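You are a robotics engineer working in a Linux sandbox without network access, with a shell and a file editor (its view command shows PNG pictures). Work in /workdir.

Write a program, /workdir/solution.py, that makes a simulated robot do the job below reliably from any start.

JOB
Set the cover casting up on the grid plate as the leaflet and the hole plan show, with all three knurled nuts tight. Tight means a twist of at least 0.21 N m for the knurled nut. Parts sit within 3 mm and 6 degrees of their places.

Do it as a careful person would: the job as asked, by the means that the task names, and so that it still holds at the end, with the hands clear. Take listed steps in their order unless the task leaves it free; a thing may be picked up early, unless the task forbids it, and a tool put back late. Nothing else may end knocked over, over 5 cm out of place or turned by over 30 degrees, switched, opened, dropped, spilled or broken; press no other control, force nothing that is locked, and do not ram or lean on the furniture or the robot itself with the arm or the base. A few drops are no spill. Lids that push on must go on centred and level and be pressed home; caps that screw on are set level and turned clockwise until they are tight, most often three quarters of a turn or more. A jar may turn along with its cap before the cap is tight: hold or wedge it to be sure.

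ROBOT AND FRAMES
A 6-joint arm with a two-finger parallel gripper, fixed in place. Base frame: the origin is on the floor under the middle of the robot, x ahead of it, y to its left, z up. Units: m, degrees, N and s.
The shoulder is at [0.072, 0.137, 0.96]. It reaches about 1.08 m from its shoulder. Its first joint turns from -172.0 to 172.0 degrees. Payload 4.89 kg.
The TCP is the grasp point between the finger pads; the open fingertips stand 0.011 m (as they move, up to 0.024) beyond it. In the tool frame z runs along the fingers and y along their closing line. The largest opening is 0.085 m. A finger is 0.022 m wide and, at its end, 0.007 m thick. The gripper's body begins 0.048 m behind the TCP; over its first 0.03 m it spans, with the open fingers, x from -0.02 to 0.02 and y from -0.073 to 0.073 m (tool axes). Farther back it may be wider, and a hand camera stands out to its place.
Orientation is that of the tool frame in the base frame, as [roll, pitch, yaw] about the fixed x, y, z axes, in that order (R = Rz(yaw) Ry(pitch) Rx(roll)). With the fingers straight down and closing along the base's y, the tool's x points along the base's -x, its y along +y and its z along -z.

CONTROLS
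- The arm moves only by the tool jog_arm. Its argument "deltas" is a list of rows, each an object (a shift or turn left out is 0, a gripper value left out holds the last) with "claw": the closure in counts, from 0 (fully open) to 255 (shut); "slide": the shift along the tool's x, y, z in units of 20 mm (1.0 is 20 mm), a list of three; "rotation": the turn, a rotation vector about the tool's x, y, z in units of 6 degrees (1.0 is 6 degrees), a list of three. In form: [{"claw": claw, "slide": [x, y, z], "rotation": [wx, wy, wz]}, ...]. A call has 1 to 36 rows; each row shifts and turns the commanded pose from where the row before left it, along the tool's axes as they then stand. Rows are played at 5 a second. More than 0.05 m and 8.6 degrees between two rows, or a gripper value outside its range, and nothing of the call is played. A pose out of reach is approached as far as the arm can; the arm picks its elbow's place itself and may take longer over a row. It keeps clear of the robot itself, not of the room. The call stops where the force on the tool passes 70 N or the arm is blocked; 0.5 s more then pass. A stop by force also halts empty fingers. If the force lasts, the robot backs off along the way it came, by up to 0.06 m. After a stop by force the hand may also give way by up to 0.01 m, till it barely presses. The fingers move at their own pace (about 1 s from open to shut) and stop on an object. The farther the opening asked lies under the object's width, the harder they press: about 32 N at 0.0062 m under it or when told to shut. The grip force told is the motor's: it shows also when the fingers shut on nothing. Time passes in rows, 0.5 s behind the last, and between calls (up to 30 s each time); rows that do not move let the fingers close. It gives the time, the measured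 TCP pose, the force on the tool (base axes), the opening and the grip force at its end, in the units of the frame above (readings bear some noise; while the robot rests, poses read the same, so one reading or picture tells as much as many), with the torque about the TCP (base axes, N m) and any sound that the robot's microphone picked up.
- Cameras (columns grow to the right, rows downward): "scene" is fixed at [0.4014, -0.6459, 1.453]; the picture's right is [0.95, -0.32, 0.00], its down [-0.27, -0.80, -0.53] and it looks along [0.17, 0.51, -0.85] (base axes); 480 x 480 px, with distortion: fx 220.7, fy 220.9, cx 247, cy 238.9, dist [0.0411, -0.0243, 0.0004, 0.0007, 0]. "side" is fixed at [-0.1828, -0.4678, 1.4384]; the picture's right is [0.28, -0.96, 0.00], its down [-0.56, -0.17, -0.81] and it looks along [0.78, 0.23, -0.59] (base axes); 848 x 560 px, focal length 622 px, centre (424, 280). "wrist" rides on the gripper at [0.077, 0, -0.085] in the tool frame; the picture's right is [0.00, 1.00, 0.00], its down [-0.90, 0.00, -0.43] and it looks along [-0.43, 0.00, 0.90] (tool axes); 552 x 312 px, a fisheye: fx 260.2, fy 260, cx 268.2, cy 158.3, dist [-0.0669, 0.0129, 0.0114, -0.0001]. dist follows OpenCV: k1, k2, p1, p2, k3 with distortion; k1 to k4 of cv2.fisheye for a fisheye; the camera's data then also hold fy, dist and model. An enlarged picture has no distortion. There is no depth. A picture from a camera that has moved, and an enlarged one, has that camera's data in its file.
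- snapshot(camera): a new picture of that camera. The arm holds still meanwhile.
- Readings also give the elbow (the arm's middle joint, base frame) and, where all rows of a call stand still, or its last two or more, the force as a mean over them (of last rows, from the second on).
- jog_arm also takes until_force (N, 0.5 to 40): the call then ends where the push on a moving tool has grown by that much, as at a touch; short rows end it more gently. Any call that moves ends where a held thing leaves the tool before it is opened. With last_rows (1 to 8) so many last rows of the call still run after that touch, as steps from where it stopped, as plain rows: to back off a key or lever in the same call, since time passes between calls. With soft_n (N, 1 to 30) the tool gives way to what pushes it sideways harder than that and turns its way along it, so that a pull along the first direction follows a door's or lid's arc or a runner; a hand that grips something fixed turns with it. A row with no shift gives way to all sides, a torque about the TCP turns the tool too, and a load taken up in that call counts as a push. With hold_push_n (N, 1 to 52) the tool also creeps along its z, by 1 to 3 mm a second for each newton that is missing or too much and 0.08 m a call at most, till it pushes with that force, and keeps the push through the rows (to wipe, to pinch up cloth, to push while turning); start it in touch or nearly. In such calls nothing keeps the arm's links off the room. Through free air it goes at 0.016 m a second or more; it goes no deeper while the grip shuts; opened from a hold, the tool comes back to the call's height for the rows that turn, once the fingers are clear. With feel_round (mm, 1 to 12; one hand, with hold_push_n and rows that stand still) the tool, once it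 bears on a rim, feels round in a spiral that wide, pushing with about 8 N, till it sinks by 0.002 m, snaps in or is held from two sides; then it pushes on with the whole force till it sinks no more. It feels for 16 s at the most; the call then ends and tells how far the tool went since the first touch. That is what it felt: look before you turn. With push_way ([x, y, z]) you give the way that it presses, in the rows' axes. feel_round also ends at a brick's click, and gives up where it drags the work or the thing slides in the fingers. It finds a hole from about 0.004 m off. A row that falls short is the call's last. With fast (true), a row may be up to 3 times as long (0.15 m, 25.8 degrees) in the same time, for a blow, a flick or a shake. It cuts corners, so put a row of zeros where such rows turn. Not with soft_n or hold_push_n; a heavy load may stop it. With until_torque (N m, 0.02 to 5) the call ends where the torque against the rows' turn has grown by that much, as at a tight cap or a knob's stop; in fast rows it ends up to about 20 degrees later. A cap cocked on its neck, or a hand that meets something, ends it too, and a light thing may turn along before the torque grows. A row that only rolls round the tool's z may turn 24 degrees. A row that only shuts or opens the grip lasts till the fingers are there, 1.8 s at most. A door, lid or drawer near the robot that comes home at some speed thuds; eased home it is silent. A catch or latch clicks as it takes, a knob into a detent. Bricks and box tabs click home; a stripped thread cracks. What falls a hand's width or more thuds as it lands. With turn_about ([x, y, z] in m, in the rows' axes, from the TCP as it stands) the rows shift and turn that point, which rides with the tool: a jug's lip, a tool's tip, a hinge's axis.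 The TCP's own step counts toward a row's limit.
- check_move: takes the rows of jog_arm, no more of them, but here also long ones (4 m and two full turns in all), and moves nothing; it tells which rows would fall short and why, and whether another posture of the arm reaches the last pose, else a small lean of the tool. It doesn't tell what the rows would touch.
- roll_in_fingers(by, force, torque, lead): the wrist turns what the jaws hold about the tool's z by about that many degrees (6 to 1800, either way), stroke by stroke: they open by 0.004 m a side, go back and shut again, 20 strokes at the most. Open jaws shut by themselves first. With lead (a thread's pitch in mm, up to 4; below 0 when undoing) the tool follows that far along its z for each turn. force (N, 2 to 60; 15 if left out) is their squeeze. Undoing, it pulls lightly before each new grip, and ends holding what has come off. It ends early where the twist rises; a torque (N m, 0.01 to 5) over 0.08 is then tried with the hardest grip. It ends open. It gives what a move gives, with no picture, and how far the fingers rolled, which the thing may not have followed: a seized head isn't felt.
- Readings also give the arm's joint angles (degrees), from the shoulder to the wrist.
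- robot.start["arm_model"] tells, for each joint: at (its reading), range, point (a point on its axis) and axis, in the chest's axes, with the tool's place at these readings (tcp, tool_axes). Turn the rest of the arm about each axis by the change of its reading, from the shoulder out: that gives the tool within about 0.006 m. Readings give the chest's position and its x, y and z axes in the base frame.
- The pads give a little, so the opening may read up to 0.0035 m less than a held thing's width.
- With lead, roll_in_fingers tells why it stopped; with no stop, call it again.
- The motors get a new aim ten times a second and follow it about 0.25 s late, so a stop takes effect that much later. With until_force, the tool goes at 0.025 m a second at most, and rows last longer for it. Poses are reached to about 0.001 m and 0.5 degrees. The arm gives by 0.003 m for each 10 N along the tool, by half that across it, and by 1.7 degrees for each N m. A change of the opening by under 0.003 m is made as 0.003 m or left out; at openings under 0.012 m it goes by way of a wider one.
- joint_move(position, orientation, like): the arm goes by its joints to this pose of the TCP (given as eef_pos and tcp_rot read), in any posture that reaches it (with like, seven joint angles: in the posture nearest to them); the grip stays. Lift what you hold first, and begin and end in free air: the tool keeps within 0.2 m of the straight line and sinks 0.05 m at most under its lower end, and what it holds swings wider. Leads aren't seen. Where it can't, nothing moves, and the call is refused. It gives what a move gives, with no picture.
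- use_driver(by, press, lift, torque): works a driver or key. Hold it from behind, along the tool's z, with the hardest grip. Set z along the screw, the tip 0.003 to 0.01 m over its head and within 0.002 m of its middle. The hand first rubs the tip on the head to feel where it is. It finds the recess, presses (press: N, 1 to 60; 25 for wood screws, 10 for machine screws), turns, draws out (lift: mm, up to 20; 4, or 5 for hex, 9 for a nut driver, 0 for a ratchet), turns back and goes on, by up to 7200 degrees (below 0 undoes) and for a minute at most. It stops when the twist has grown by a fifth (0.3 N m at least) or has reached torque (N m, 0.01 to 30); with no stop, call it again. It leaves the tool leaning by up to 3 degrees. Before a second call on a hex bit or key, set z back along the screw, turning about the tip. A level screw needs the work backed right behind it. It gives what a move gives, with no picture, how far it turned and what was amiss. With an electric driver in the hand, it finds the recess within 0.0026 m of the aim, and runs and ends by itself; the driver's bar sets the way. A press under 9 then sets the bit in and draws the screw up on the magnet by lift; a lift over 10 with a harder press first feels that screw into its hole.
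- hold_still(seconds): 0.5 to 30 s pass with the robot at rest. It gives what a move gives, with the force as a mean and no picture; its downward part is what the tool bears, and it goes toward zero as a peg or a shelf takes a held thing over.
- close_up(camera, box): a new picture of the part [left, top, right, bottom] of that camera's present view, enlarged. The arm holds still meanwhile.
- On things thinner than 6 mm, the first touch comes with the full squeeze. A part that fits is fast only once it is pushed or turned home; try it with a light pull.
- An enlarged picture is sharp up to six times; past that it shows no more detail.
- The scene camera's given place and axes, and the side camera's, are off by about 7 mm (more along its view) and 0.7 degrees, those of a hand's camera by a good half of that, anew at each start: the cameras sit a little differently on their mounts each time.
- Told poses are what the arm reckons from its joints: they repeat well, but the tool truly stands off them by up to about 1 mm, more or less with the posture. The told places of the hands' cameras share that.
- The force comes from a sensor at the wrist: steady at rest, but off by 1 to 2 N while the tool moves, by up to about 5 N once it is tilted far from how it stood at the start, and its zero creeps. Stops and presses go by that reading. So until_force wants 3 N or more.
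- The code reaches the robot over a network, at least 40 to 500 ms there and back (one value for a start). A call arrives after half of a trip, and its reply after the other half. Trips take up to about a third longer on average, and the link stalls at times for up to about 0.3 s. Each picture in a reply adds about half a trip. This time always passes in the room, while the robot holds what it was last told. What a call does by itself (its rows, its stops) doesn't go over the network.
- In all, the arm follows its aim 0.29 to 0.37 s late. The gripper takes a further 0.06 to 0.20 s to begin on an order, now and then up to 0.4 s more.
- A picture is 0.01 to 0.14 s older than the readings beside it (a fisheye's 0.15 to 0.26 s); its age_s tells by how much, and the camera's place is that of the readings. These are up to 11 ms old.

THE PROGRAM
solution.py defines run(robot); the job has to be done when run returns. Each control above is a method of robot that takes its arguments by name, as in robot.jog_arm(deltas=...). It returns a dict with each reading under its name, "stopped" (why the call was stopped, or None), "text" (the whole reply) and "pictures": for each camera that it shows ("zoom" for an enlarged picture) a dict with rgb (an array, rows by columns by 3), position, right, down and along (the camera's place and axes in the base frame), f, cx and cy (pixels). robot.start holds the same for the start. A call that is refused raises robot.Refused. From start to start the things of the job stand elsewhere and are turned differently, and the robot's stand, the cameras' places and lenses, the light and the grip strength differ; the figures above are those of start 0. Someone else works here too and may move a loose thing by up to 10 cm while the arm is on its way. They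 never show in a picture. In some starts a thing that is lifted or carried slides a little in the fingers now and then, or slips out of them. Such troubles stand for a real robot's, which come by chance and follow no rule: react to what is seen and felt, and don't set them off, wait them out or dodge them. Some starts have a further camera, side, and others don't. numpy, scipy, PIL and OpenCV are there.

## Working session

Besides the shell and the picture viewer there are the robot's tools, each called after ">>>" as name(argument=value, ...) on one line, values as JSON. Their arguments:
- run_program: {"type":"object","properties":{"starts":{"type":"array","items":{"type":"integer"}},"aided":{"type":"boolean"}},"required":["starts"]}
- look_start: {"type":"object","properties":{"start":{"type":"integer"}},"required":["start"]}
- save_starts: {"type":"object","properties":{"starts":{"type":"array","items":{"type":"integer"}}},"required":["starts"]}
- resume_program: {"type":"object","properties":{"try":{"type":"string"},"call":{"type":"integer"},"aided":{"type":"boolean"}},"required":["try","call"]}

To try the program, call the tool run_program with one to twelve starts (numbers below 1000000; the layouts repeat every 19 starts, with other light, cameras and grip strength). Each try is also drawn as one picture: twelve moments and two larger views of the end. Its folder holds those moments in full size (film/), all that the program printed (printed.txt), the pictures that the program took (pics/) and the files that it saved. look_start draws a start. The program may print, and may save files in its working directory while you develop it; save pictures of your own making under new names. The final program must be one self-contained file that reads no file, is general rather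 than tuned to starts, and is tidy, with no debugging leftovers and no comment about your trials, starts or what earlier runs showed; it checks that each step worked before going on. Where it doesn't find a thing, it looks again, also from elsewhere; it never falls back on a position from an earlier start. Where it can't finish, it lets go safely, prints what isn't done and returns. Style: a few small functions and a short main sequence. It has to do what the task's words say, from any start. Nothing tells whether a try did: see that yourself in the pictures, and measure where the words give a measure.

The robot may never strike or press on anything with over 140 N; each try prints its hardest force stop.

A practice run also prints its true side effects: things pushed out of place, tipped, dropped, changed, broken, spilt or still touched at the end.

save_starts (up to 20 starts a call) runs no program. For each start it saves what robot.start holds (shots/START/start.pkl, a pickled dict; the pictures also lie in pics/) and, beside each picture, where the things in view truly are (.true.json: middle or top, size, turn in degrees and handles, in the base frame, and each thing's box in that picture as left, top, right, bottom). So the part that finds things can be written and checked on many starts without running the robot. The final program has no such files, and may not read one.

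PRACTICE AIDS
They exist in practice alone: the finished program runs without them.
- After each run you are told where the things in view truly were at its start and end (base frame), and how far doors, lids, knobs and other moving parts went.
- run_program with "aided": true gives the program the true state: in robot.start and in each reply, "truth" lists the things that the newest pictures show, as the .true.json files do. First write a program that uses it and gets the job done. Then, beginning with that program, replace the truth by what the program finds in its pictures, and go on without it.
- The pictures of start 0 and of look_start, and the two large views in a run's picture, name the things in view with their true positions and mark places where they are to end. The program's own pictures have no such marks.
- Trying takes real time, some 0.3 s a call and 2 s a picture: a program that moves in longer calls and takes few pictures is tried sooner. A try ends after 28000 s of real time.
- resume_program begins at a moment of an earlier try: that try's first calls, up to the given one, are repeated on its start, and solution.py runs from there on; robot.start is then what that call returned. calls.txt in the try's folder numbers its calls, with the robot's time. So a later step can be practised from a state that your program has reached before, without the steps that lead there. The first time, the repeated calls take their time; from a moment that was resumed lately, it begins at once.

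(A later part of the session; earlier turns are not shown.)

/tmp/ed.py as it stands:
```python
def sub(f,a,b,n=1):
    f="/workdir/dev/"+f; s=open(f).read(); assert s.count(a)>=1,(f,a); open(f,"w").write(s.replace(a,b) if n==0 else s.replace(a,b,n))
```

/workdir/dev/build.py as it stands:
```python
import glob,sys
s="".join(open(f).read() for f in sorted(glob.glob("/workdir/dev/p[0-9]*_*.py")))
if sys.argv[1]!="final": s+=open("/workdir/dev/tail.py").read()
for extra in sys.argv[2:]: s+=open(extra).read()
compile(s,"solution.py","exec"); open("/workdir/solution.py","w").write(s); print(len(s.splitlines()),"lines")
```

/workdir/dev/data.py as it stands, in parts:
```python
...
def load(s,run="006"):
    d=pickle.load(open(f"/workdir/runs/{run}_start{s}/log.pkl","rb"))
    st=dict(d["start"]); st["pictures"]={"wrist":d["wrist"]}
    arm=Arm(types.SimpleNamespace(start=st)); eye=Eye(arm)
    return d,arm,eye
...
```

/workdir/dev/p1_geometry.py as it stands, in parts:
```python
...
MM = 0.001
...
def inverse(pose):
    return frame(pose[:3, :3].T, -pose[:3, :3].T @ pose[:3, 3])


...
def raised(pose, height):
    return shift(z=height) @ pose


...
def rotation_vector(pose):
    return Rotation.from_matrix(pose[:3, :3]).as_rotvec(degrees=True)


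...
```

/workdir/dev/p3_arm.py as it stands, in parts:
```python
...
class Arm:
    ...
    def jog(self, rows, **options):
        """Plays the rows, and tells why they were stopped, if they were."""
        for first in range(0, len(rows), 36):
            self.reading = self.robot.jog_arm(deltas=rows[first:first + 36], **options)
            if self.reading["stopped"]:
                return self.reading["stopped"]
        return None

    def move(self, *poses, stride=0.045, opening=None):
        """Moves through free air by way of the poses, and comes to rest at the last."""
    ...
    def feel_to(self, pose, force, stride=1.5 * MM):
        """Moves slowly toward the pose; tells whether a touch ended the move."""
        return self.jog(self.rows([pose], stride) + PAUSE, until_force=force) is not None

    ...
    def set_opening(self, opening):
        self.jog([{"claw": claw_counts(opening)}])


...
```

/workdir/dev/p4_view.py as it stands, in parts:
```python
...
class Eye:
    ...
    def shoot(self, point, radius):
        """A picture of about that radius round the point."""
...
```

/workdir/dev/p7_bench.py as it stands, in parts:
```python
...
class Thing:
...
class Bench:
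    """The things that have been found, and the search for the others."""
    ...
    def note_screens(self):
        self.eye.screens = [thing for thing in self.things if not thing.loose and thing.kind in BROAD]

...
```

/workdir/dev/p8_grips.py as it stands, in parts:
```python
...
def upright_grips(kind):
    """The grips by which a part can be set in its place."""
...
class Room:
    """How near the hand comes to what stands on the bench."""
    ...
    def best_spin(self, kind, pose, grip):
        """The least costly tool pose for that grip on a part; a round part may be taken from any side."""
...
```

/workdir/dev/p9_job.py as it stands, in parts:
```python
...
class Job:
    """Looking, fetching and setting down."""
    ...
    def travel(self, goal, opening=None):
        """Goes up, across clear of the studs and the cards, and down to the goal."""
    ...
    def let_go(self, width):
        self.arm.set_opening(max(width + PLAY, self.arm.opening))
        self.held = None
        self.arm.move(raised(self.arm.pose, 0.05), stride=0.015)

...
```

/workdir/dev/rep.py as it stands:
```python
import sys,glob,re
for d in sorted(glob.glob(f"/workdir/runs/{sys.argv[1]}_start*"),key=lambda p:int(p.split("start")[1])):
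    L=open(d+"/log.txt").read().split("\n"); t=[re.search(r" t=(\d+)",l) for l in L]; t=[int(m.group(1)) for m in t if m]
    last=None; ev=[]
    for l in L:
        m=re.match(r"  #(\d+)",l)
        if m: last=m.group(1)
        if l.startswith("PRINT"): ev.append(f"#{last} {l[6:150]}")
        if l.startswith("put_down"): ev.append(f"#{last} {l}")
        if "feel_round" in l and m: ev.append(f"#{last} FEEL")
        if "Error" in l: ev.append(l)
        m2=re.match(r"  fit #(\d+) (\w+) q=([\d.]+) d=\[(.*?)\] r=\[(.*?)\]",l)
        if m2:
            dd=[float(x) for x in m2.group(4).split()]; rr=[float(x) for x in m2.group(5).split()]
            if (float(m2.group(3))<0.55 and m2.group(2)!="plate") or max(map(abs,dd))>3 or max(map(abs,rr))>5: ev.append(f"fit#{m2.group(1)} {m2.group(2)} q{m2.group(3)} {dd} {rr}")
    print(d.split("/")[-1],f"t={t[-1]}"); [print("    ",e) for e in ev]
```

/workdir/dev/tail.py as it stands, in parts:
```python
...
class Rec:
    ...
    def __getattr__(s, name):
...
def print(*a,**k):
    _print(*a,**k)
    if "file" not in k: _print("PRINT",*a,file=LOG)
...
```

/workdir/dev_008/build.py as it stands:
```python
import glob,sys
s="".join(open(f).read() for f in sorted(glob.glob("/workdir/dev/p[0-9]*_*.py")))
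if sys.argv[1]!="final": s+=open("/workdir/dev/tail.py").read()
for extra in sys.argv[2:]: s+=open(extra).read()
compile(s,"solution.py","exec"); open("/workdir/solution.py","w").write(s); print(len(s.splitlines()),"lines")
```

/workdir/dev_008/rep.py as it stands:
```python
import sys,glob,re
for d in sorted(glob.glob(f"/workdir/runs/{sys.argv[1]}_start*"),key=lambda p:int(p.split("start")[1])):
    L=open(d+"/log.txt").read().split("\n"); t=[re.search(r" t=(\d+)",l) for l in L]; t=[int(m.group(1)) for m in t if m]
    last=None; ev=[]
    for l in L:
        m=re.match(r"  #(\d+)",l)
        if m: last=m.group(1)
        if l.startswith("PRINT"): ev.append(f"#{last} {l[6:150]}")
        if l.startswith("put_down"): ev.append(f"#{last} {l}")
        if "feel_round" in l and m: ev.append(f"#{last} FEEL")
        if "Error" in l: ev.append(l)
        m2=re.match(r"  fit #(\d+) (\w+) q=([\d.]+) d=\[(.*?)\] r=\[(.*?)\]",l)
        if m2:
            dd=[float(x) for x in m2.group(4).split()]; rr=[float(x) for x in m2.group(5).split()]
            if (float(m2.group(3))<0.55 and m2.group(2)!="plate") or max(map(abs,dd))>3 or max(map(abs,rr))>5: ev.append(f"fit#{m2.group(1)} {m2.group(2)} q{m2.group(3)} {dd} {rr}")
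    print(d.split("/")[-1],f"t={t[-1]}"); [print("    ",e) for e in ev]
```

```bash
cd /workdir/dev; python3 rep.py 009 | cut -c1-170
```

```text
009_start3 t=1224
     #57 put_down at [-136.  170.    5.]
     #256 nut for B1: the fingers did not get round it
     #332 FEEL
     #334 The casting is set up and its three nuts are tight.
     #347 twist test [(0.0, -0.04), (0.7, 0.09), (1.1, 0.09), (2.1, 0.09), (2.6, 0.06), (3.0, 0.06), (3.8, 0.06), (4.3, 0.04)]
     #358 twist test [(0.1, 0.11), (0.7, 0.23), (1.2, 0.2), (1.8, 0.24), (2.4, 0.25), (3.0, 0.28)]
     #371 twist test [(0.5, 0.07), (0.9, 0.03), (1.8, 0.0), (2.3, 0.02), (2.8, 0.01), (3.3, -0.01), (4.3, -0.01), (4.8, -0.03)]
009_start6 t=1420
     #82 FEEL
     fit#85 dowel q0.84 [-2.7, -0.1, -2.2] [-1.4, 12.1, 0.0]
     #88 FEEL
     fit#101 dowel q0.45 [-3.4, 1.0, 2.9] [-0.5, 0.1, -0.0]
     fit#161 casting q0.86 [0.0, 0.9, 7.0] [0.5, -0.8, 0.1]
     fit#189 clamp q0.59 [-0.9, -0.4, 5.9] [-0.0, -2.7, 0.2]
     fit#203 clamp q0.63 [2.5, 0.5, -6.3] [-0.1, 2.8, -0.8]
     #206 FEEL
     fit#208 clamp q0.69 [1.9, -0.1, -3.6] [0.1, 3.9, -0.4]
     #211 FEEL
     #216 FEEL
     #216 clamp for D4: the clamp does not go home
     fit#233 clamp q0.46 [-0.2, -0.3, -0.0] [0.0, -0.0, 0.4]
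     fit#239 clamp q0.61 [5.9, 0.2, -7.0] [-0.1, 2.8, 0.1]
     #242 FEEL
     fit#244 clamp q0.62 [3.6, 0.1, -5.8] [-0.1, 3.1, -1.7]
     #247 FEEL
     fit#249 clamp q0.62 [-0.7, 0.1, 0.4] [0.1, 5.4, 0.1]
     #252 FEEL
     #252 clamp for D4: the clamp does not go home
     #390 The casting is set up and its three nuts are tight.
     #399 twist test [(0.1, 0.1), (0.6, 0.17), (1.1, 0.23), (1.7, 0.29)]
     #410 twist test [(0.1, 0.14), (0.6, 0.23), (1.1, 0.25), (1.6, 0.25), (2.1, 0.25), (2.8, 0.29)]
     #419 twist test [(0.1, 0.18), (0.6, 0.24), (1.1, 0.2), (1.8, 0.27)]
009_start7 t=1397
     #28 button for C1: stopped in row 4: the held thing left the tool; the commanded pose is now the measured one
     #76 put_down at [  4. 162.   8.]
     #88 put_down at [ -0. 170.   5.]
     fit#96 button q0.90 [0.7, 4.8, 0.0] [0.4, -0.3, 0.2]
     #130 dowel for E2: it slipped from the fingers
     fit#227 clamp q0.60 [2.0, -0.6, 3.4] [-0.1, 0.9, 0.2]
     #310 nut for B1: stopped in row 5: the held thing left the tool; the commanded pose is now the measured one
     #387 The casting is set up and its three nuts are tight.
     #395 twist test [(0.2, 0.17), (0.7, 0.12), (1.3, 0.28)]
     #403 twist test [(0.1, 0.25), (0.4, 0.26), (0.9, 0.28)]
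     #411 twist test [(0.1, 0.09), (0.6, 0.2), (1.2, 0.27)]
009_start9 t=1255
     #26 button for C1: the fingers did not get round it
     #75 put_down at [-214.  110.    6.]
     #334 The casting is set up and its three nuts are tight.
     #341 twist test [(0.1, 0.21), (0.6, 0.31)]
     #352 twist test [(0.7, -0.04), (1.4, -0.03), (1.7, 0.19), (2.1, 0.13), (2.6, 0.25), (3.3, 0.35)]
     #359 twist test [(0.1, 0.18), (0.6, 0.3)]
009_start10 t=1325
     fit#61 button q0.68 [2.0, -0.8, -3.4] [0.8, -4.9, 0.0]
     #64 FEEL
     fit#67 button q0.89 [-0.3, 0.0, -3.0] [-0.1, -10.0, -0.0]
     #70 FEEL
     fit#73 button q0.43 [7.1, -0.3, -11.5] [-0.1, -9.1, 0.0]
     #76 FEEL
     #76 button for D3: the button does not go home
     #97 put_down at [210.  41.   7.]
     fit#105 button q0.61 [0.0, -0.2, -0.1] [5.4, -2.3, -2.6]
     fit#159 heel q0.73 [-3.2, 0.9, 2.8] [0.2, 2.9, -0.0]
     fit#174 heel q0.85 [-3.6, -1.2, 2.8] [-0.1, 3.7, -0.0]
     #359 The casting is set up and its three nuts are tight.
     #368 twist test [(0.1, 0.1), (0.6, 0.16), (1.2, 0.2), (1.8, 0.29)]
     #377 twist test [(0.3, 0.25), (0.8, 0.22), (1.3, 0.25), (1.8, 0.36)]
     #384 twist test [(0.1, 0.18), (0.7, 0.32)]
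009_start11 t=1410
     #72 dowel for C3: stopped in row 5: the held thing left the tool; the commanded pose is now the measured one
     #106 put_down at [210. -90.   5.]
     #107 dowel for E2: stopped in row 4: the held thing left the tool; the commanded pose is now the measured one
     #126 put_down at [210. -90.   5.]
     #252 washer for B1: it slipped from the fingers
     #372 The casting is set up and its three nuts are tight.
     #385 twist test [(0.3, 0.09), (0.7, 0.1), (1.6, 0.0), (1.9, 0.03), (2.9, 0.06), (3.3, 0.05), (3.7, 0.03), (4.8, 0.02)]
     #398 twist test [(0.5, 0.15), (1.2, 0.15), (1.7, 0.15), (2.3, 0.15), (2.9, 0.13), (3.4, 0.18), (4.0, 0.15), (4.7, 0.13)]
     #411 twist test [(0.2, 0.15), (0.7, 0.21), (1.3, 0.23), (2.0, 0.26), (2.6, 0.25), (3.2, 0.24), (3.9, 0.2), (4.5, 0.2)]
009_start12 t=1141
     fit#119 heel q0.88 [-3.5, -0.8, 1.6] [-0.3, 2.5, 0.0]
     #304 The casting is set up and its three nuts are tight.
     #312 twist test [(0.3, 0.16), (1.0, 0.26), (1.1, 0.31)]
     #325 twist test [(0.2, 0.18), (0.4, 0.16), (1.3, 0.12), (2.0, 0.19), (2.5, 0.18), (3.3, 0.15), (3.7, 0.13), (4.5, 0.17)]
     #338 twist test [(0.2, 0.18), (0.7, 0.16), (1.2, 0.23), (1.7, 0.22), (2.3, 0.21), (3.1, 0.22), (3.6, 0.22), (4.2, 0.26)]
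009_start13 t=1248
     fit#51 button q0.54 [0.3, -0.0, 0.0] [-0.0, -0.0, 0.0]
     #54 button for D3: the fingers did not get round it
     fit#69 button q0.65 [-0.8, 0.6, 0.4] [1.3, 5.5, -0.3]
     fit#76 button q0.68 [1.1, 0.9, 1.5] [0.3, -5.1, 0.0]
     #294 put_down at [ -2. 164.   9.]
     #330 The casting is set up and its three nuts are tight.
     #341 twist test [(0.1, 0.16), (0.5, 0.17), (1.0, 0.21), (1.5, 0.15), (2.0, 0.26), (2.5, 0.31)]
     #349 twist test [(0.3, 0.18), (0.9, 0.26), (1.5, 0.3)]
     #362 twist test [(0.4, 0.2), (0.9, 0.19), (1.3, 0.18), (1.8, 0.16), (2.7, 0.16), (3.2, 0.13), (3.8, 0.12), (4.3, 0.13)]
009_start14 t=1428
     #30 button for C1: the fingers did not get round it
     #79 put_down at [-80. 158.   6.]
     fit#94 button q0.64 [4.4, -0.8, -4.2] [0.4, 4.8, 0.0]
     #97 FEEL
     #339 The casting is set up and its three nuts are tight.
     #352 twist test [(0.5, 0.1), (1.1, 0.06), (1.7, 0.09), (2.3, 0.09), (3.0, 0.04), (3.3, 0.06), (3.9, 0.04), (4.6, 0.04)]
     #365 twist test [(0.5, 0.02), (1.2, -0.01), (1.8, 0.03), (2.0, -0.02), (2.7, -0.07), (3.4, -0.02), (4.1, -0.04), (5.0, -0.14)]
     #378 twist test [(0.5, 0.22), (1.0, 0.19), (1.6, 0.22), (2.1, 0.2), (2.7, 0.17), (3.3, 0.25), (3.9, 0.11), (4.4, 0.27)]
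009_start16 t=452
     #41 button for E1: the fingers did not get round it
     #67 button for D3: there is no room to grip the button
     #79 button for D3: there is no room to grip the button
     #93 button for D3: there is no room to grip the button
     #103 button for D3: there is no room to grip the button
     #115 button for D3: there is no room to grip the button
     #129 button for D3: there is no room to grip the button
     #139 button for D3: there is no room to grip the button
     #139 Stopped: the button could not be set at D3. Not done: button at D3, dowel at C3, dowel at E2, heel at A1, heel at G1, heel at D5, casting at D2,
009_start17 t=1201
     #307 The casting is set up and its three nuts are tight.
     #314 twist test [(0.2, 0.24), (0.7, 0.38)]
     #321 twist test [(0.4, 0.26), (0.9, 0.28)]
     #327 twist test [(0.2, 0.31)]
```

```bash
cd /workdir/dev; cat > x_resume.py <<'E'

def resumed(robot, name, things=None):
    import types
    d=pickle.load(open(f"/workdir/runs/{name}/log.pkl","rb")); st=dict(d["start"]); st["pictures"]={"wrist":d["wrist"]}
    rec=Rec(robot); now=robot.start; rec.start=st; job=Job(rec); job.arm.reading=now; rec.last=now
    job.eye.correction=d["correction"]; job.eye.balance=d["balance"]; job.bench=Bench(d["things"][0][1],job.eye)
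    job.bench.things=[Thing(*t) for t in (things or d["things"])]; job.bench.note_screens()
    return job,rec,d
E
cat > x_t.py <<'E'

def run(robot):
    job,rec,d=resumed(robot,"009_start14"); arm=job.arm
    def truth(nut):
        r=robot.snapshot(camera="wrist"); t=r.get("truth"); t=t["things"] if isinstance(t,dict) else t
        c=[x for x in t if "nut" in x["name"]]
        if not c: return [x["name"] for x in t]
        return min(c,key=lambda x:np.linalg.norm(np.array(x.get("centre",x.get("top")))-nut.middle))
    for nut in [t for t in job.bench.things if t.kind=="nut" and not t.loose]:
        grip=upright_grips("nut")[0]; tool=Room(arm,job.bench,without=nut).best_spin("nut",nut.pose,grip)[1]
        job.travel(raised(tool,0.04),0.036); print("before",truth(nut))
        for tq in (0.22,0.3,0.45):
            arm.feel_to(tool,5,4*MM); arm.set_opening(0); a=arm.pose
            s=arm.jog([{"rotation":[0,0,0.5]}]*10,until_torque=tq)
            print(tq,"wrist turned",rotation_vector(inverse(a)@arm.pose)[2].round(1),arm.reading["torque"],(s or "")[:70],arm.opening)
            job.let_go(0.029); t=truth(nut); print("   after",{k:v for k,v in t.items() if k in("turn","centre","turned","yaw")} if isinstance(t,dict) else t)
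            arm.move(raised(tool,0.04))
E
python3 build.py dev x_resume.py x_t.py; head -c 900 ../shots/0/pics/000_side.true.json; sed -n 338,342p ../runs/009_start14/calls.txt
```

```text
1422 lines
{"time_s": 0.0, "things": [{"name": "rest button", "centre": [1.013, 0.101, 0.756], "size": [0.02, 0.02, 0.032], "yaw": 73.0, "tilt": 0, "foot_top_z": [0.74, 0.772], "box": [331, 185, 341, 200]}, {"name": "rest button", "centre": [0.822, -0.103, 0.764], "size": [0.02, 0.02, 0.032], "yaw": 54.0, "tilt": 0, "foot_top_z": [0.748, 0.78], "box": [387, 236, 398, 250]}, {"name": "rest button", "centre": [0.554, -0.146, 0.756], "size": [0.02, 0.02, 0.032], "yaw": 54.0, "tilt": 0, "foot_top_z": [0.74, 0.772], "box": [360, 324, 372, 344]}, {"name": "bullet dowel", "centre": [0.736, 0.01, 0.763], "size": [0.018, 0.018, 0.047], "yaw": -23.0, "tilt": 0, "foot_top_z": [0.74, 0.787], "box": [319, 248, 329, 270]}, {"name": "bullet dowel", "centre": [1.076, 0.06, 0.763], "size": [0.018, 0.018, 0.047], "yaw": -23.0, "tilt": 0, "foot_top_z": [0.74, 0.787], "box": [358, 171, 366, 190]}, {"name": "heel post"338 1344.9 s jog_arm
339 1347.2 s jog_arm
340 1347.6 s close_up
341 1350.0 s jog_arm
342 1353.0 s jog_arm
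```

>>> resume_program(try="009_start14", call=341, aided=true)

```text
start 14: the program ran to its end; ended at 1484 s after 69 calls; force stops 0; side effects: none; picture: runs/010_start14/film.png
truly, at the start (base frame, m): rest button middle [0.971, -0.168, 0.756], turned 100.0 degrees; rest button middle [0.724, 0.069, 0.756], turned -97.0 degrees; rest button middle [0.88, -0.184, 0.756], turned -2.0 degrees; bullet dowel middle [0.767, -0.122, 0.763], turned -180.0 degrees; bullet dowel middle [0.536, -0.19, 0.763], turned -71.0 degrees; heel post middle [0.906, 0.028, 0.764], turned 118.0 degrees; heel post middle [0.65, -0.078, 0.764], turned 87.0 degrees; heel post middle [0.836, -0.237, 0.764], turned -124.0 degrees; probe ball post middle [0.658, -0.022, 0.766], turned 26.0 degrees; cover casting middle [0.491, -0.48, 0.756], turned -163.0 degrees; strap clamp middle [0.204, -0.558, 0.746], turned 163.0 degrees; thick washer middle [0.29, -0.424, 0.755], turned -135.0 degrees; strap clamp middle [0.444, -0.246, 0.746], turned 90.0 degrees; thick washer middle [0.325, -0.46, 0.755], turned -135.0 degrees; strap clamp middle [0.366, -0.664, 0.746], turned 100.0 degrees; thick washer middle [0.361, -0.495, 0.755], turned -135.0 degrees
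truly, at the end (base frame, m): rest button middle [0.555, -0.259, 0.766], turned 10.0 degrees; rest button middle [0.64, -0.286, 0.766], turned 92.0 degrees; rest button middle [0.612, -0.202, 0.766], turned 28.0 degrees; bullet dowel middle [0.584, -0.287, 0.773], turned 105.0 degrees; bullet dowel middle [0.668, -0.258, 0.773], turned -87.0 degrees; heel post middle [0.668, -0.145, 0.774], turned 148.0 degrees; heel post middle [0.499, -0.314, 0.774], turned -17.0 degrees; heel post middle [0.696, -0.343, 0.774], turned -170.0 degrees; probe ball post middle [0.612, -0.428, 0.776], turned -4.0 degrees; cover casting middle [0.612, -0.259, 0.798], turned -135.0 degrees; strap clamp middle [0.669, -0.317, 0.798], turned -45.0 degrees; thick washer middle [0.668, -0.315, 0.807], turned -135.0 degrees; strap clamp middle [0.641, -0.172, 0.798], turned 45.0 degrees; thick washer middle [0.527, -0.286, 0.807], turned 135.0 degrees; strap clamp middle [0.526, -0.289, 0.798], turned -135.0 degrees; thick washer middle [0.64, -0.173, 0.807], turned -45.0 degrees
22 wrist turned 11.0 [0.12, 0.09, -0.38] stopped in row 6: the torque grew by the amount asked; the commanded p 0.0276
   after ['rest button', 'rest button', 'rest button', 'bullet dowel', 'bullet dowel', 'heel post', 'heel post', 'heel post', 'probe ball post', 'cover casting', 'strap clamp', 'thick washer', 'strap clamp', 'thick washer', 'strap clamp', 'thick washer']
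0.3 wrist turned 11.9 [0.08, 0.15, -0.37] stopped in row 6: the torque grew by the amount asked; the commanded p 0.0276
   after ['rest button', 'rest button', 'rest button', 'bullet dowel', 'bullet dowel', 'heel post', 'heel post', 'heel post', 'probe ball post', 'cover casting', 'strap clamp', 'thick washer', 'strap clamp', 'thick washer', 'strap clamp', 'thick washer']
0.45 wrist turned 13.8 [0.08, 0.1, -0.33] stopped in row 7: the torque grew by the amount asked; the commanded p 0.0276
   after ['rest button', 'rest button', 'rest button', 'bullet dowel', 'bullet dowel', 'heel post', 'heel post', 'heel post', 'probe ball post', 'cover casting', 'strap clamp', 'thick washer', 'strap clamp', 'thick washer', 'strap clamp', 'thick washer']
before ['rest button', 'rest button', 'rest button', 'bullet dowel', 'bullet dowel', 'heel post', 'heel post', 'heel post', 'probe ball post', 'cover casting', 'strap clamp', 'thick washer', 'strap clamp', 'thick washer', 'strap clamp', 'thick washer']
0.22 wrist turned 1.9 [0.02, 0.1, -0.35] stopped in row 3: the torque grew by the amount asked; the commanded p 0.0276
   after ['rest button', 'rest button', 'rest button', 'bullet dowel', 'bullet dowel', 'heel post', 'heel post', 'heel post', 'probe ball post', 'cover casting', 'strap clamp', 'thick washer', 'strap clamp', 'thick washer', 'strap clamp', 'thick washer']
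0.3 wrist turned 2.0 [0.05, 0.11, -0.43] stopped in row 3: the torque grew by the amount asked; the commanded p 0.0276
   after ['rest button', 'rest button', 'rest button', 'bullet dowel', 'bullet dowel', 'heel post', 'heel post', 'heel post', 'probe ball post', 'cover casting', 'strap clamp', 'thick washer', 'strap clamp', 'thick washer', 'strap clamp', 'thick washer']
0.45 wrist turned 3.7 [0.05, 0.09, -0.45] stopped in row 3: the torque grew by the amount asked; the commanded p 0.0276
   after ['rest button', 'rest button', 'rest button', 'bullet dowel', 'bullet dowel', 'heel post', 'heel post', 'heel post', 'probe ball post', 'cover casting', 'strap clamp', 'thick washer', 'strap clamp', 'thick washer', 'strap clamp', 'thick washer']
```

```bash
cd /workdir/dev; python3 - <<'E'
exec(open("/tmp/ed.py").read())
sub("x_t.py",'r=robot.snapshot(camera="wrist"); t=r.get("truth")','job.eye.shoot(nut.middle,0.02); t=LAST[0].get("truth")')
sub("x_t.py",'def run(robot):\n','LAST=[None]\ndef run(robot):\n    cu=robot.close_up\n    class P:\n        def __getattr__(s,n): return getattr(robot_,n)\n        def close_up(s,**k): LAST[0]=cu(**k); return LAST[0]\n    robot_=robot; robot=P()\n')
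sub("x_t.py",'print("before",truth(nut))','t=truth(nut); print("before",t if isinstance(t,dict) else len(t))')
sub("x_t.py",'if isinstance(t,dict) else t)\n            arm','if isinstance(t,dict) else len(t))\n            arm')
sub("x_t.py",',(s or "")[:70],arm.opening)',',bool(s))')
sub("x_t.py",'(0.22,0.3,0.45)','(0.22,0.3)')
E
python3 build.py dev x_resume.py x_t.py
```

```text
1428 lines
```

>>> resume_program(try="009_start14", call=341, aided=true)

```text
start 14: the program ran to its end; ended at 1444 s after 48 calls; force stops 0; side effects: none; picture: runs/011_start14/film.png
truly, at the start (base frame, m): rest button middle [0.971, -0.168, 0.756], turned 100.0 degrees; rest button middle [0.724, 0.069, 0.756], turned -97.0 degrees; rest button middle [0.88, -0.184, 0.756], turned -2.0 degrees; bullet dowel middle [0.767, -0.122, 0.763], turned -180.0 degrees; bullet dowel middle [0.536, -0.19, 0.763], turned -71.0 degrees; heel post middle [0.906, 0.028, 0.764], turned 118.0 degrees; heel post middle [0.65, -0.078, 0.764], turned 87.0 degrees; heel post middle [0.836, -0.237, 0.764], turned -124.0 degrees; probe ball post middle [0.658, -0.022, 0.766], turned 26.0 degrees; cover casting middle [0.491, -0.48, 0.756], turned -163.0 degrees; strap clamp middle [0.204, -0.558, 0.746], turned 163.0 degrees; thick washer middle [0.29, -0.424, 0.755], turned -135.0 degrees; strap clamp middle [0.444, -0.246, 0.746], turned 90.0 degrees; thick washer middle [0.325, -0.46, 0.755], turned -135.0 degrees; strap clamp middle [0.366, -0.664, 0.746], turned 100.0 degrees; thick washer middle [0.361, -0.495, 0.755], turned -135.0 degrees
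truly, at the end (base frame, m): rest button middle [0.555, -0.259, 0.766], turned 10.0 degrees; rest button middle [0.612, -0.202, 0.766], turned 28.0 degrees; bullet dowel middle [0.668, -0.258, 0.773], turned -87.0 degrees; heel post middle [0.668, -0.145, 0.774], turned 148.0 degrees; heel post middle [0.499, -0.314, 0.774], turned -17.0 degrees; heel post middle [0.696, -0.343, 0.774], turned -170.0 degrees; probe ball post middle [0.612, -0.428, 0.776], turned -4.0 degrees; cover casting middle [0.612, -0.259, 0.798], turned -135.0 degrees; strap clamp middle [0.669, -0.317, 0.798], turned -45.0 degrees; thick washer middle [0.668, -0.315, 0.807], turned -135.0 degrees; strap clamp middle [0.641, -0.172, 0.798], turned 45.0 degrees; thick washer middle [0.527, -0.286, 0.807], turned 136.0 degrees; strap clamp middle [0.526, -0.289, 0.798], turned -135.0 degrees; thick washer middle [0.64, -0.173, 0.807], turned -45.0 degrees; knurled nut middle [0.668, -0.315, 0.82], turned 55.0 degrees; knurled nut middle [0.64, -0.173, 0.82], turned 26.0 degrees
before {'name': 'knurled nut', 'centre': [0.668, -0.315, 0.82], 'size': [0.03, 0.03, 0.018], 'yaw': 56.0, 'tilt': 0, 'foot_top_z': [0.811, 0.829]}
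0.22 wrist turned 12.0 [0.07, 0.15, -0.37] True
   after {'centre': [0.668, -0.315, 0.82], 'yaw': 56.0}
0.3 wrist turned 12.7 [0.13, 0.14, -0.42] True
   after {'centre': [0.668, -0.315, 0.82], 'yaw': 55.0}
before {'name': 'knurled nut', 'centre': [0.668, -0.315, 0.82], 'size': [0.03, 0.03, 0.018], 'yaw': 55.0, 'tilt': 0, 'foot_top_z': [0.811, 0.829]}
0.22 wrist turned 10.8 [0.1, 0.0, -0.4] True
   after {'centre': [0.668, -0.315, 0.82], 'yaw': 55.0}
0.3 wrist turned 11.4 [0.04, 0.14, -0.37] True
   after {'centre': [0.668, -0.315, 0.82], 'yaw': 55.0}
before {'name': 'knurled nut', 'centre': [0.668, -0.315, 0.82], 'size': [0.03, 0.03, 0.018], 'yaw': 55.0, 'tilt': 0, 'foot_top_z': [0.811, 0.829]}
0.22 wrist turned 1.0 [0.09, 0.16, -0.19] True
   after {'centre': [0.668, -0.315, 0.82], 'yaw': 55.0}
0.3 wrist turned 1.6 [0.08, 0.13, -0.35] True
   after {'centre': [0.668, -0.315, 0.82], 'yaw': 55.0}
```

```bash
cd /workdir/runs; sed -n '/#34 /,/#68 /p' 009_start16/log.txt | cut -c1-190; grep ^stock 009_start16/log.txt | sed 's/.*ball/ball/'; python3 -c "
import cv2,numpy as np,glob
fs=sorted(glob.glob('009_start16/fit*.jpg'))[3:9]
ims=[cv2.resize(cv2.imread(f),(400,400)) for f in fs]
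for i,f in zip(ims,fs): cv2.putText(i,f[-10:],(5,20),0,.7,(0,255,255),2)
ims+=[ims[0]*0]*(6-len(ims))
st=sorted(glob.glob('009_start16/stock*.jpg'))
a=[cv2.resize(cv2.imread(f),(1200,800)) for f in st[:2]]
cv2.imwrite('/workdir/v/a.jpg',np.vstack([np.hstack(ims[:3]),a[1]]))
"
```

```text
  #34 t=100 jog_arm rows=6  pos=[0.6468, -0.2363, 0.8371] F=[0.0, 0.1, -0.6] T=[-0.02, 0.01, -0.01] w=0.0275 g=0.0 stop=None
is_home 
  fit #35 button q=0.64 d=[-0.2  0.3  0.1] r=[-0.  0. -0.]
install ======== ('button', 'E1', -12, 0)
pick button at [-248.  179.   -6.] cost 2.6 lean 24/24
  #36 t=105 jog_arm rows=12  pos=[0.9696, -0.2683, 0.8623] F=[-0.2, -1.0, 0.7] T=[0.11, 0.04, 0.06] w=0.0275 g=0.0 stop=None
  #37 t=107 jog_arm rows=3  pos=[0.9695, -0.2687, 0.852] F=[-0.3, -1.0, 0.5] T=[0.11, 0.01, 0.06] w=0.0275 g=0.1 stop=None
  fit #38 button q=0.90 d=[ 0.5 -0.5 -0.2] r=[0. 0. 0.]
  rivals [(0, 0.9), (90, 0.36), (90, 0.39), (180, 0.35)]
  #39 t=109 jog_arm rows=3  pos=[0.971, -0.2674, 0.826] F=[0.4, -0.6, 0.9] T=[0.07, 0.11, 0.03] w=0.0275 g=0.1 stop=None
  #40 t=113 jog_arm rows=14 {'until_force': 5} pos=[0.9709, -0.2682, 0.7819] F=[0.1, -0.4, 0.7] T=[0.02, 0.06, 0.03] w=0.0275 g=0.1 stop=None
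  #41 t=114 jog_arm rows=1  pos=[0.9709, -0.2682, 0.782] F=[0.2, -0.3, 1.1] T=[0.03, 0.1, 0.01] w=0.0 g=32.2 stop=None
  TROUBLE in pick : the fingers did not get round it
PRINT button for E1: the fingers did not get round it
free_hand 
  #42 t=118 jog_arm rows=11  pos=[0.8974, -0.0513, 1.0528] F=[-0.3, -0.1, 0.4] T=[-0.01, -0.04, -0.01] w=0.0851 g=0.1 stop=None
  #44 t=120 jog_arm rows=6  pos=[0.8788, -0.1741, 1.0524] F=[0.5, 0.3, 0.4] T=[-0.05, 0.1, 0.0] w=0.0851 g=0.1 stop=None
  #46 t=123 jog_arm rows=7  pos=[0.7699, -0.2961, 1.0532] F=[-0.3, -0.2, -0.1] T=[0.01, -0.02, 0.01] w=0.0851 g=0.1 stop=None
  #48 t=126 jog_arm rows=7  pos=[0.6513, -0.4146, 1.0522] F=[0.2, 0.5, -0.3] T=[-0.07, 0.03, 0.01] w=0.0851 g=0.0 stop=None
  #50 t=129 jog_arm rows=7  pos=[0.5322, -0.5323, 1.0534] F=[-0.1, 0.4, -0.1] T=[-0.06, -0.01, 0.0] w=0.0851 g=0.1 stop=None
  #52 t=132 jog_arm rows=7  pos=[0.4134, -0.6518, 1.052] F=[0.1, 0.1, 0.1] T=[-0.02, 0.04, 0.01] w=0.0851 g=0.1 stop=None
stock: sheet[157. 288.] plan[-281.  324.] rack[-300.  -25.] holder[ 345. -100.] casting[242.  87.] washer[ 345. -150.] washer[345. -50.] washer[ 344. -101.] clamp[ 233. -157.] clamp[ -81. -1
pick button at [-476.   15.   -6.] cost 2.6 lean 24/24
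  #54 t=168 jog_arm rows=24  pos=[1.0137, 0.0075, 0.86] F=[0.2, -0.9, 1.1] T=[0.1, 0.12, 0.03] w=0.0275 g=0.0 stop=None
  #55 t=170 jog_arm rows=3  pos=[1.014, 0.0072, 0.852] F=[0.1, -1.0, 0.7] T=[0.11, 0.06, 0.07] w=0.0275 g=0.0 stop=None
  fit #56 button q=0.87 d=[-0.1  0.3 -0.1] r=[-0.  0.  0.]
  rivals [(0, 0.87), (90, 0.45), (90, 0.53), (180, 0.34)]
  #57 t=172 jog_arm rows=3  pos=[1.0137, 0.0082, 0.8271] F=[-0.4, -0.7, 0.8] T=[0.07, 0.03, 0.05] w=0.0275 g=0.1 stop=None
  #58 t=176 jog_arm rows=14 {'until_force': 5} pos=[1.0134, 0.0079, 0.7811] F=[-0.4, -0.6, 0.7] T=[0.05, 0.0, 0.05] w=0.0275 g=0.1 stop=None
  #59 t=177 jog_arm rows=1  pos=[1.0134, 0.0078, 0.7814] F=[-0.1, -1.1, 1.4] T=[0.07, 0.04, 0.06] w=0.02 g=39.6 stop=None
  #60 t=179 jog_arm rows=6  pos=[1.0145, 0.0082, 0.8109] F=[0.0, -0.4, 0.1] T=[0.03, 0.05, 0.0] w=0.02 g=39.5 stop=None
line_up to [ 40. -80. -12.]
  #61 t=184 jog_arm rows=16  pos=[0.5872, -0.2866, 0.8773] F=[0.2, 0.2, -0.2] T=[-0.04, 0.06, 0.01] w=0.0195 g=39.6 stop=None
  #62 t=185 jog_arm rows=4  pos=[0.5871, -0.2844, 0.826] F=[0.1, -0.2, -0.2] T=[0.0, 0.05, 0.04] w=0.0195 g=39.7 stop=None
  fit #63 button q=0.73 d=[ 0.2  1.3 -0.3] r=[ 0.1  0.  -0. ]
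  fit #63 plate q=0.97 d=[ 0.1  0.3 -0.2] r=[ 0. -0. -0.]
seat home [ 0.5857 -0.285   0.7916]
  #64 t=188 jog_arm rows=3  pos=[0.5852, -0.2849, 0.8076] F=[-0.2, -0.2, 0.0] T=[0.02, 0.0, 0.04] w=0.0195 g=39.7 stop=None
  #65 t=191 jog_arm rows=15 {'until_force': 8} pos=[0.5855, -0.285, 0.7915] F=[0.6, -1.9, 5.8] T=[-0.08, 0.01, 0.05] w=0.0195 g=39.8 stop=None
  #66 t=193 jog_arm rows=1  pos=[0.5855, -0.285, 0.7915] F=[0.4, -0.7, 0.6] T=[0.07, 0.08, 0.03] w=0.0275 g=0.1 stop=None
  #67 t=195 jog_arm rows=6  pos=[0.5855, -0.285, 0.8393] F=[0.0, -0.3, -0.4] T=[-0.02, 0.02, 0.03] w=0.0275 g=0.1 stop=None
is_home 
  fit #68 button q=0.72 d=[ 0.   0.6 -0.2] r=[0. 0. 0.]
ball[   7. -157.] button[-248.  179.] button[-476.   14.] button[-278. -161.]
ball[   7. -157.] button[-333.  197.]L button[-476.   15.]
ball[   7. -157.] button[-333.  197.]L
ball[   7. -157.] button[-333.  197.]L
ball[   7. -157.] button[-333.  197.]L
ball[   7. -157.] button[-333.  197.]L
ball[   7. -157.] button[-333.  197.]L
ball[   7. -157.] button[-333.  197.]L
```

View /workdir/v/a.jpg

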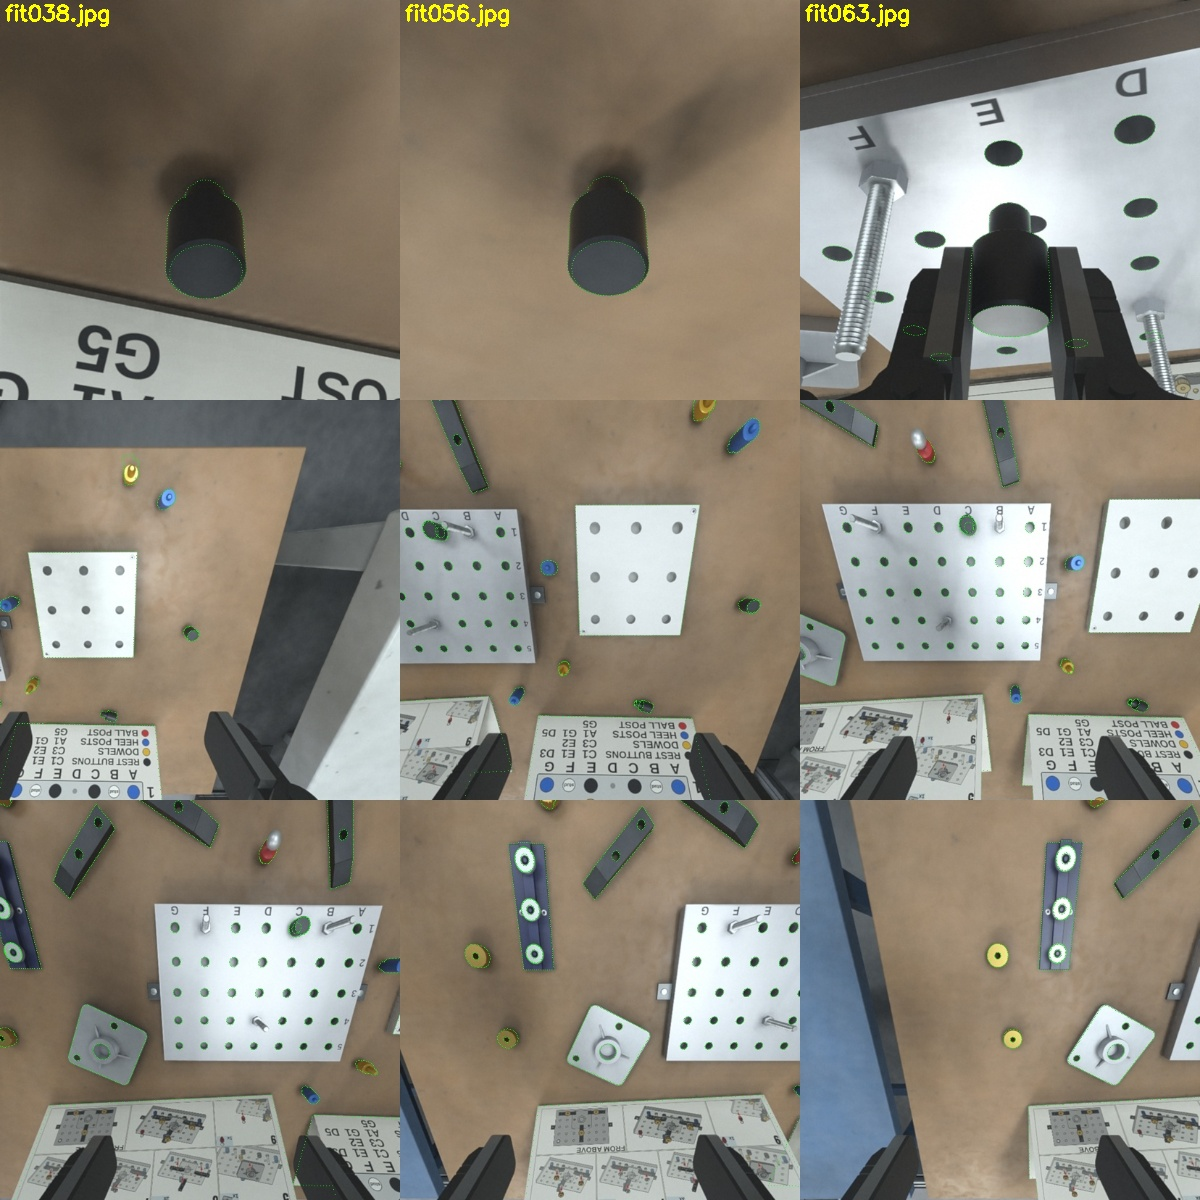

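```bash
cd /workdir/runs; sed -n '/#194 /,/#218 /p' 009_start6/log.txt | cut -c1-210; python3 -c "
import cv2,numpy as np,glob
fs=['009_start6/fit%03d'%n for n in (189,203,208,213,239,85,101,161)]+['009_start7/fit227']
ims=[cv2.resize(cv2.imread(f+'.jpg'),(552,552)) for f in fs]
for i,f in zip(ims,fs): cv2.putText(i,f,(5,20),0,.7,(0,255,255),2)
cv2.imwrite('/workdir/v/a.jpg',np.vstack([np.hstack(ims[i:i+3]) for i in (0,3,6)]))
"
```

```text
  fit #194 clamp q=0.69 d=[ 0.3 -0.1 -0.5] r=[-0.  0.  0.]
install ======== ('clamp', 'D4', 30, -90)
pick clamp at [ 174. -197.  -16.] cost 2.8 lean 0/0
  #195 t=437 jog_arm rows=26  pos=[0.5212, -0.3384, 0.8628] F=[-0.2, 0.6, -0.3] T=[-0.08, -0.03, -0.02] w=0.0296 g=0.1 stop=None
  #196 t=438 jog_arm rows=3  pos=[0.5216, -0.339, 0.8375] F=[-0.8, 0.8, 0.3] T=[-0.1, -0.1, -0.01] w=0.0296 g=0.1 stop=None
  fit #197 clamp q=0.95 d=[ 0.2 -0.1 -0.4] r=[ 0.  -0.  -0.2]
  rivals [(0, 0.94)]
  #198 t=440 jog_arm rows=3  pos=[0.5227, -0.3387, 0.8119] F=[-0.4, 0.4, 0.0] T=[-0.06, -0.05, -0.01] w=0.0296 g=0.0 stop=None
  #199 t=444 jog_arm rows=14 {'until_force': 5} pos=[0.5215, -0.3376, 0.7661] F=[-0.6, 0.3, 0.4] T=[-0.04, -0.08, -0.01] w=0.0296 g=0.1 stop=None
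  #200 t=445 jog_arm rows=1  pos=[0.5215, -0.3376, 0.7662] F=[-0.8, 0.3, 0.3] T=[-0.04, -0.05, -0.02] w=0.022 g=22.8 stop=None
  #201 t=447 jog_arm rows=6  pos=[0.5213, -0.3372, 0.7955] F=[-0.8, 0.9, -2.4] T=[-0.12, -0.12, -0.02] w=0.022 g=22.8 stop=None
line_up to [ 0. 40. 30.]
  #202 t=451 jog_arm rows=16  pos=[0.8108, -0.3852, 0.8643] F=[-0.5, 1.2, -1.9] T=[-0.17, -0.06, -0.02] w=0.022 g=22.9 stop=None
  fit #203 clamp q=0.63 d=[ 2.5  0.5 -6.3] r=[-0.1  2.8 -0.8]
  fit #203 plate q=1.00 d=[ 0.2  0.2 -0. ] r=[ 0.  0. -0.]
seat home [ 0.8121 -0.3865  0.8127]
  #204 t=453 jog_arm rows=3  pos=[0.8119, -0.3868, 0.8471] F=[-1.4, 1.4, 2.5] T=[-0.12, -0.02, -0.01] w=0.022 g=23.2 stop=None
  #205 t=455 jog_arm rows=27 {'until_force': 8} pos=[0.812, -0.3868, 0.8471] F=[-0.2, 0.9, 0.1] T=[-0.16, -0.08, -0.01] w=0.022 g=22.9 stop=stopped in row 5: the force on the tool changed by as much as was aske
  #206 t=463 jog_arm rows=5 {'hold_push_n': 10, 'feel_round': 4, 'push_way': [0.04710645070964266, 0.003486776355688559, 0.9988837893830216]} pos=[0.8097, -0.3838, 0.8179] F=[-1.1, 1.0, -0.1] T=[-0.13, -0.14, -
      ["joints allow a turn about the tool's z of: [160.0, -180.0]", 'the tool went since the first touch: [-0.0025, 0.0033, -0.0292]', 'stopped in row 5: it sank and bears again, or is held from two sides; the
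line_up to [ 0. 40. 30.]
  #207 t=464 jog_arm rows=4  pos=[0.8115, -0.3845, 0.8602] F=[-0.6, 0.7, -2.2] T=[-0.09, -0.07, -0.02] w=0.022 g=22.5 stop=None
  fit #208 clamp q=0.69 d=[ 1.9 -0.1 -3.6] r=[ 0.1  3.9 -0.4]
  fit #208 plate q=1.00 d=[0.2 0.2 0.2] r=[ 0. -0.  0.]
seat home [ 0.8131 -0.3874  0.8094]
  #209 t=466 jog_arm rows=4  pos=[0.8131, -0.3877, 0.8472] F=[-2.8, 1.1, 7.6] T=[-0.05, -0.01, -0.01] w=0.022 g=22.3 stop=None
  #210 t=468 jog_arm rows=29 {'until_force': 8} pos=[0.8135, -0.388, 0.8458] F=[-0.8, 0.2, -0.6] T=[-0.13, -0.14, -0.01] w=0.022 g=22.9 stop=stopped in row 6: the force on the tool changed by as much as was ask
  #211 t=486 jog_arm rows=5 {'hold_push_n': 10, 'feel_round': 4, 'push_way': [0.11667073709933316, 0.0034668125333700978, 0.9931645988030166]} pos=[0.8146, -0.3879, 0.8457] F=[-0.3, 2.4, 5.3] T=[0.06, -0.11, -0
      ["joints allow a turn about the tool's z of: [160.0, -180.0]", 'the tool went since the first touch: [0.0012, 0.0001, 0.0]']
line_up to [ 0. 40. 30.]
  #212 t=488 jog_arm rows=5  pos=[0.8103, -0.3851, 0.8573] F=[-0.6, 0.6, -2.4] T=[-0.06, -0.06, -0.02] w=0.022 g=22.6 stop=None
  fit #213 clamp q=0.69 d=[-0.7  0.1  0.6] r=[ 0.   4.8 -0.1]
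  fit #213 plate q=1.00 d=[0.4 0.1 0.1] r=[ 0. -0. -0.]
seat home [ 0.8121 -0.3865  0.8098]
  #214 t=490 jog_arm rows=4  pos=[0.8123, -0.3873, 0.8462] F=[-2.6, 0.9, 4.9] T=[-0.06, -0.06, 0.0] w=0.022 g=22.9 stop=None
  #215 t=491 jog_arm rows=28 {'until_force': 8} pos=[0.8122, -0.387, 0.8452] F=[-1.0, 0.0, -2.0] T=[-0.05, -0.14, 0.0] w=0.022 g=23.2 stop=stopped in row 6: the force on the tool changed by as much as was asked
  #216 t=509 jog_arm rows=5 {'hold_push_n': 10, 'feel_round': 4, 'push_way': [0.19936793441719713, 1.249000902703301e-16, 0.9799247046208294]} pos=[0.8111, -0.3879, 0.8451] F=[1.2, 1.2, 4.2] T=[-0.06, -0.18, -0
      ["joints allow a turn about the tool's z of: [160.0, -180.0]", 'the tool went since the first touch: [-0.0011, -0.0006, 0.0]']
PRINT clamp for D4: the clamp does not go home
free_hand 
  #217 t=511 jog_arm rows=6  pos=[0.8112, -0.3886, 0.8765] F=[-1.3, 0.5, -3.7] T=[-0.1, -0.2, -0.01] w=0.022 g=22.7 stop=None
  #218 t=512 jog_arm rows=1  pos=[0.8112, -0.3886, 0.8766] F=[-1.1, 0.1, -1.8] T=[-0.06, -0.18, -0.01] w=0.0296 g=0.0 stop=None
```

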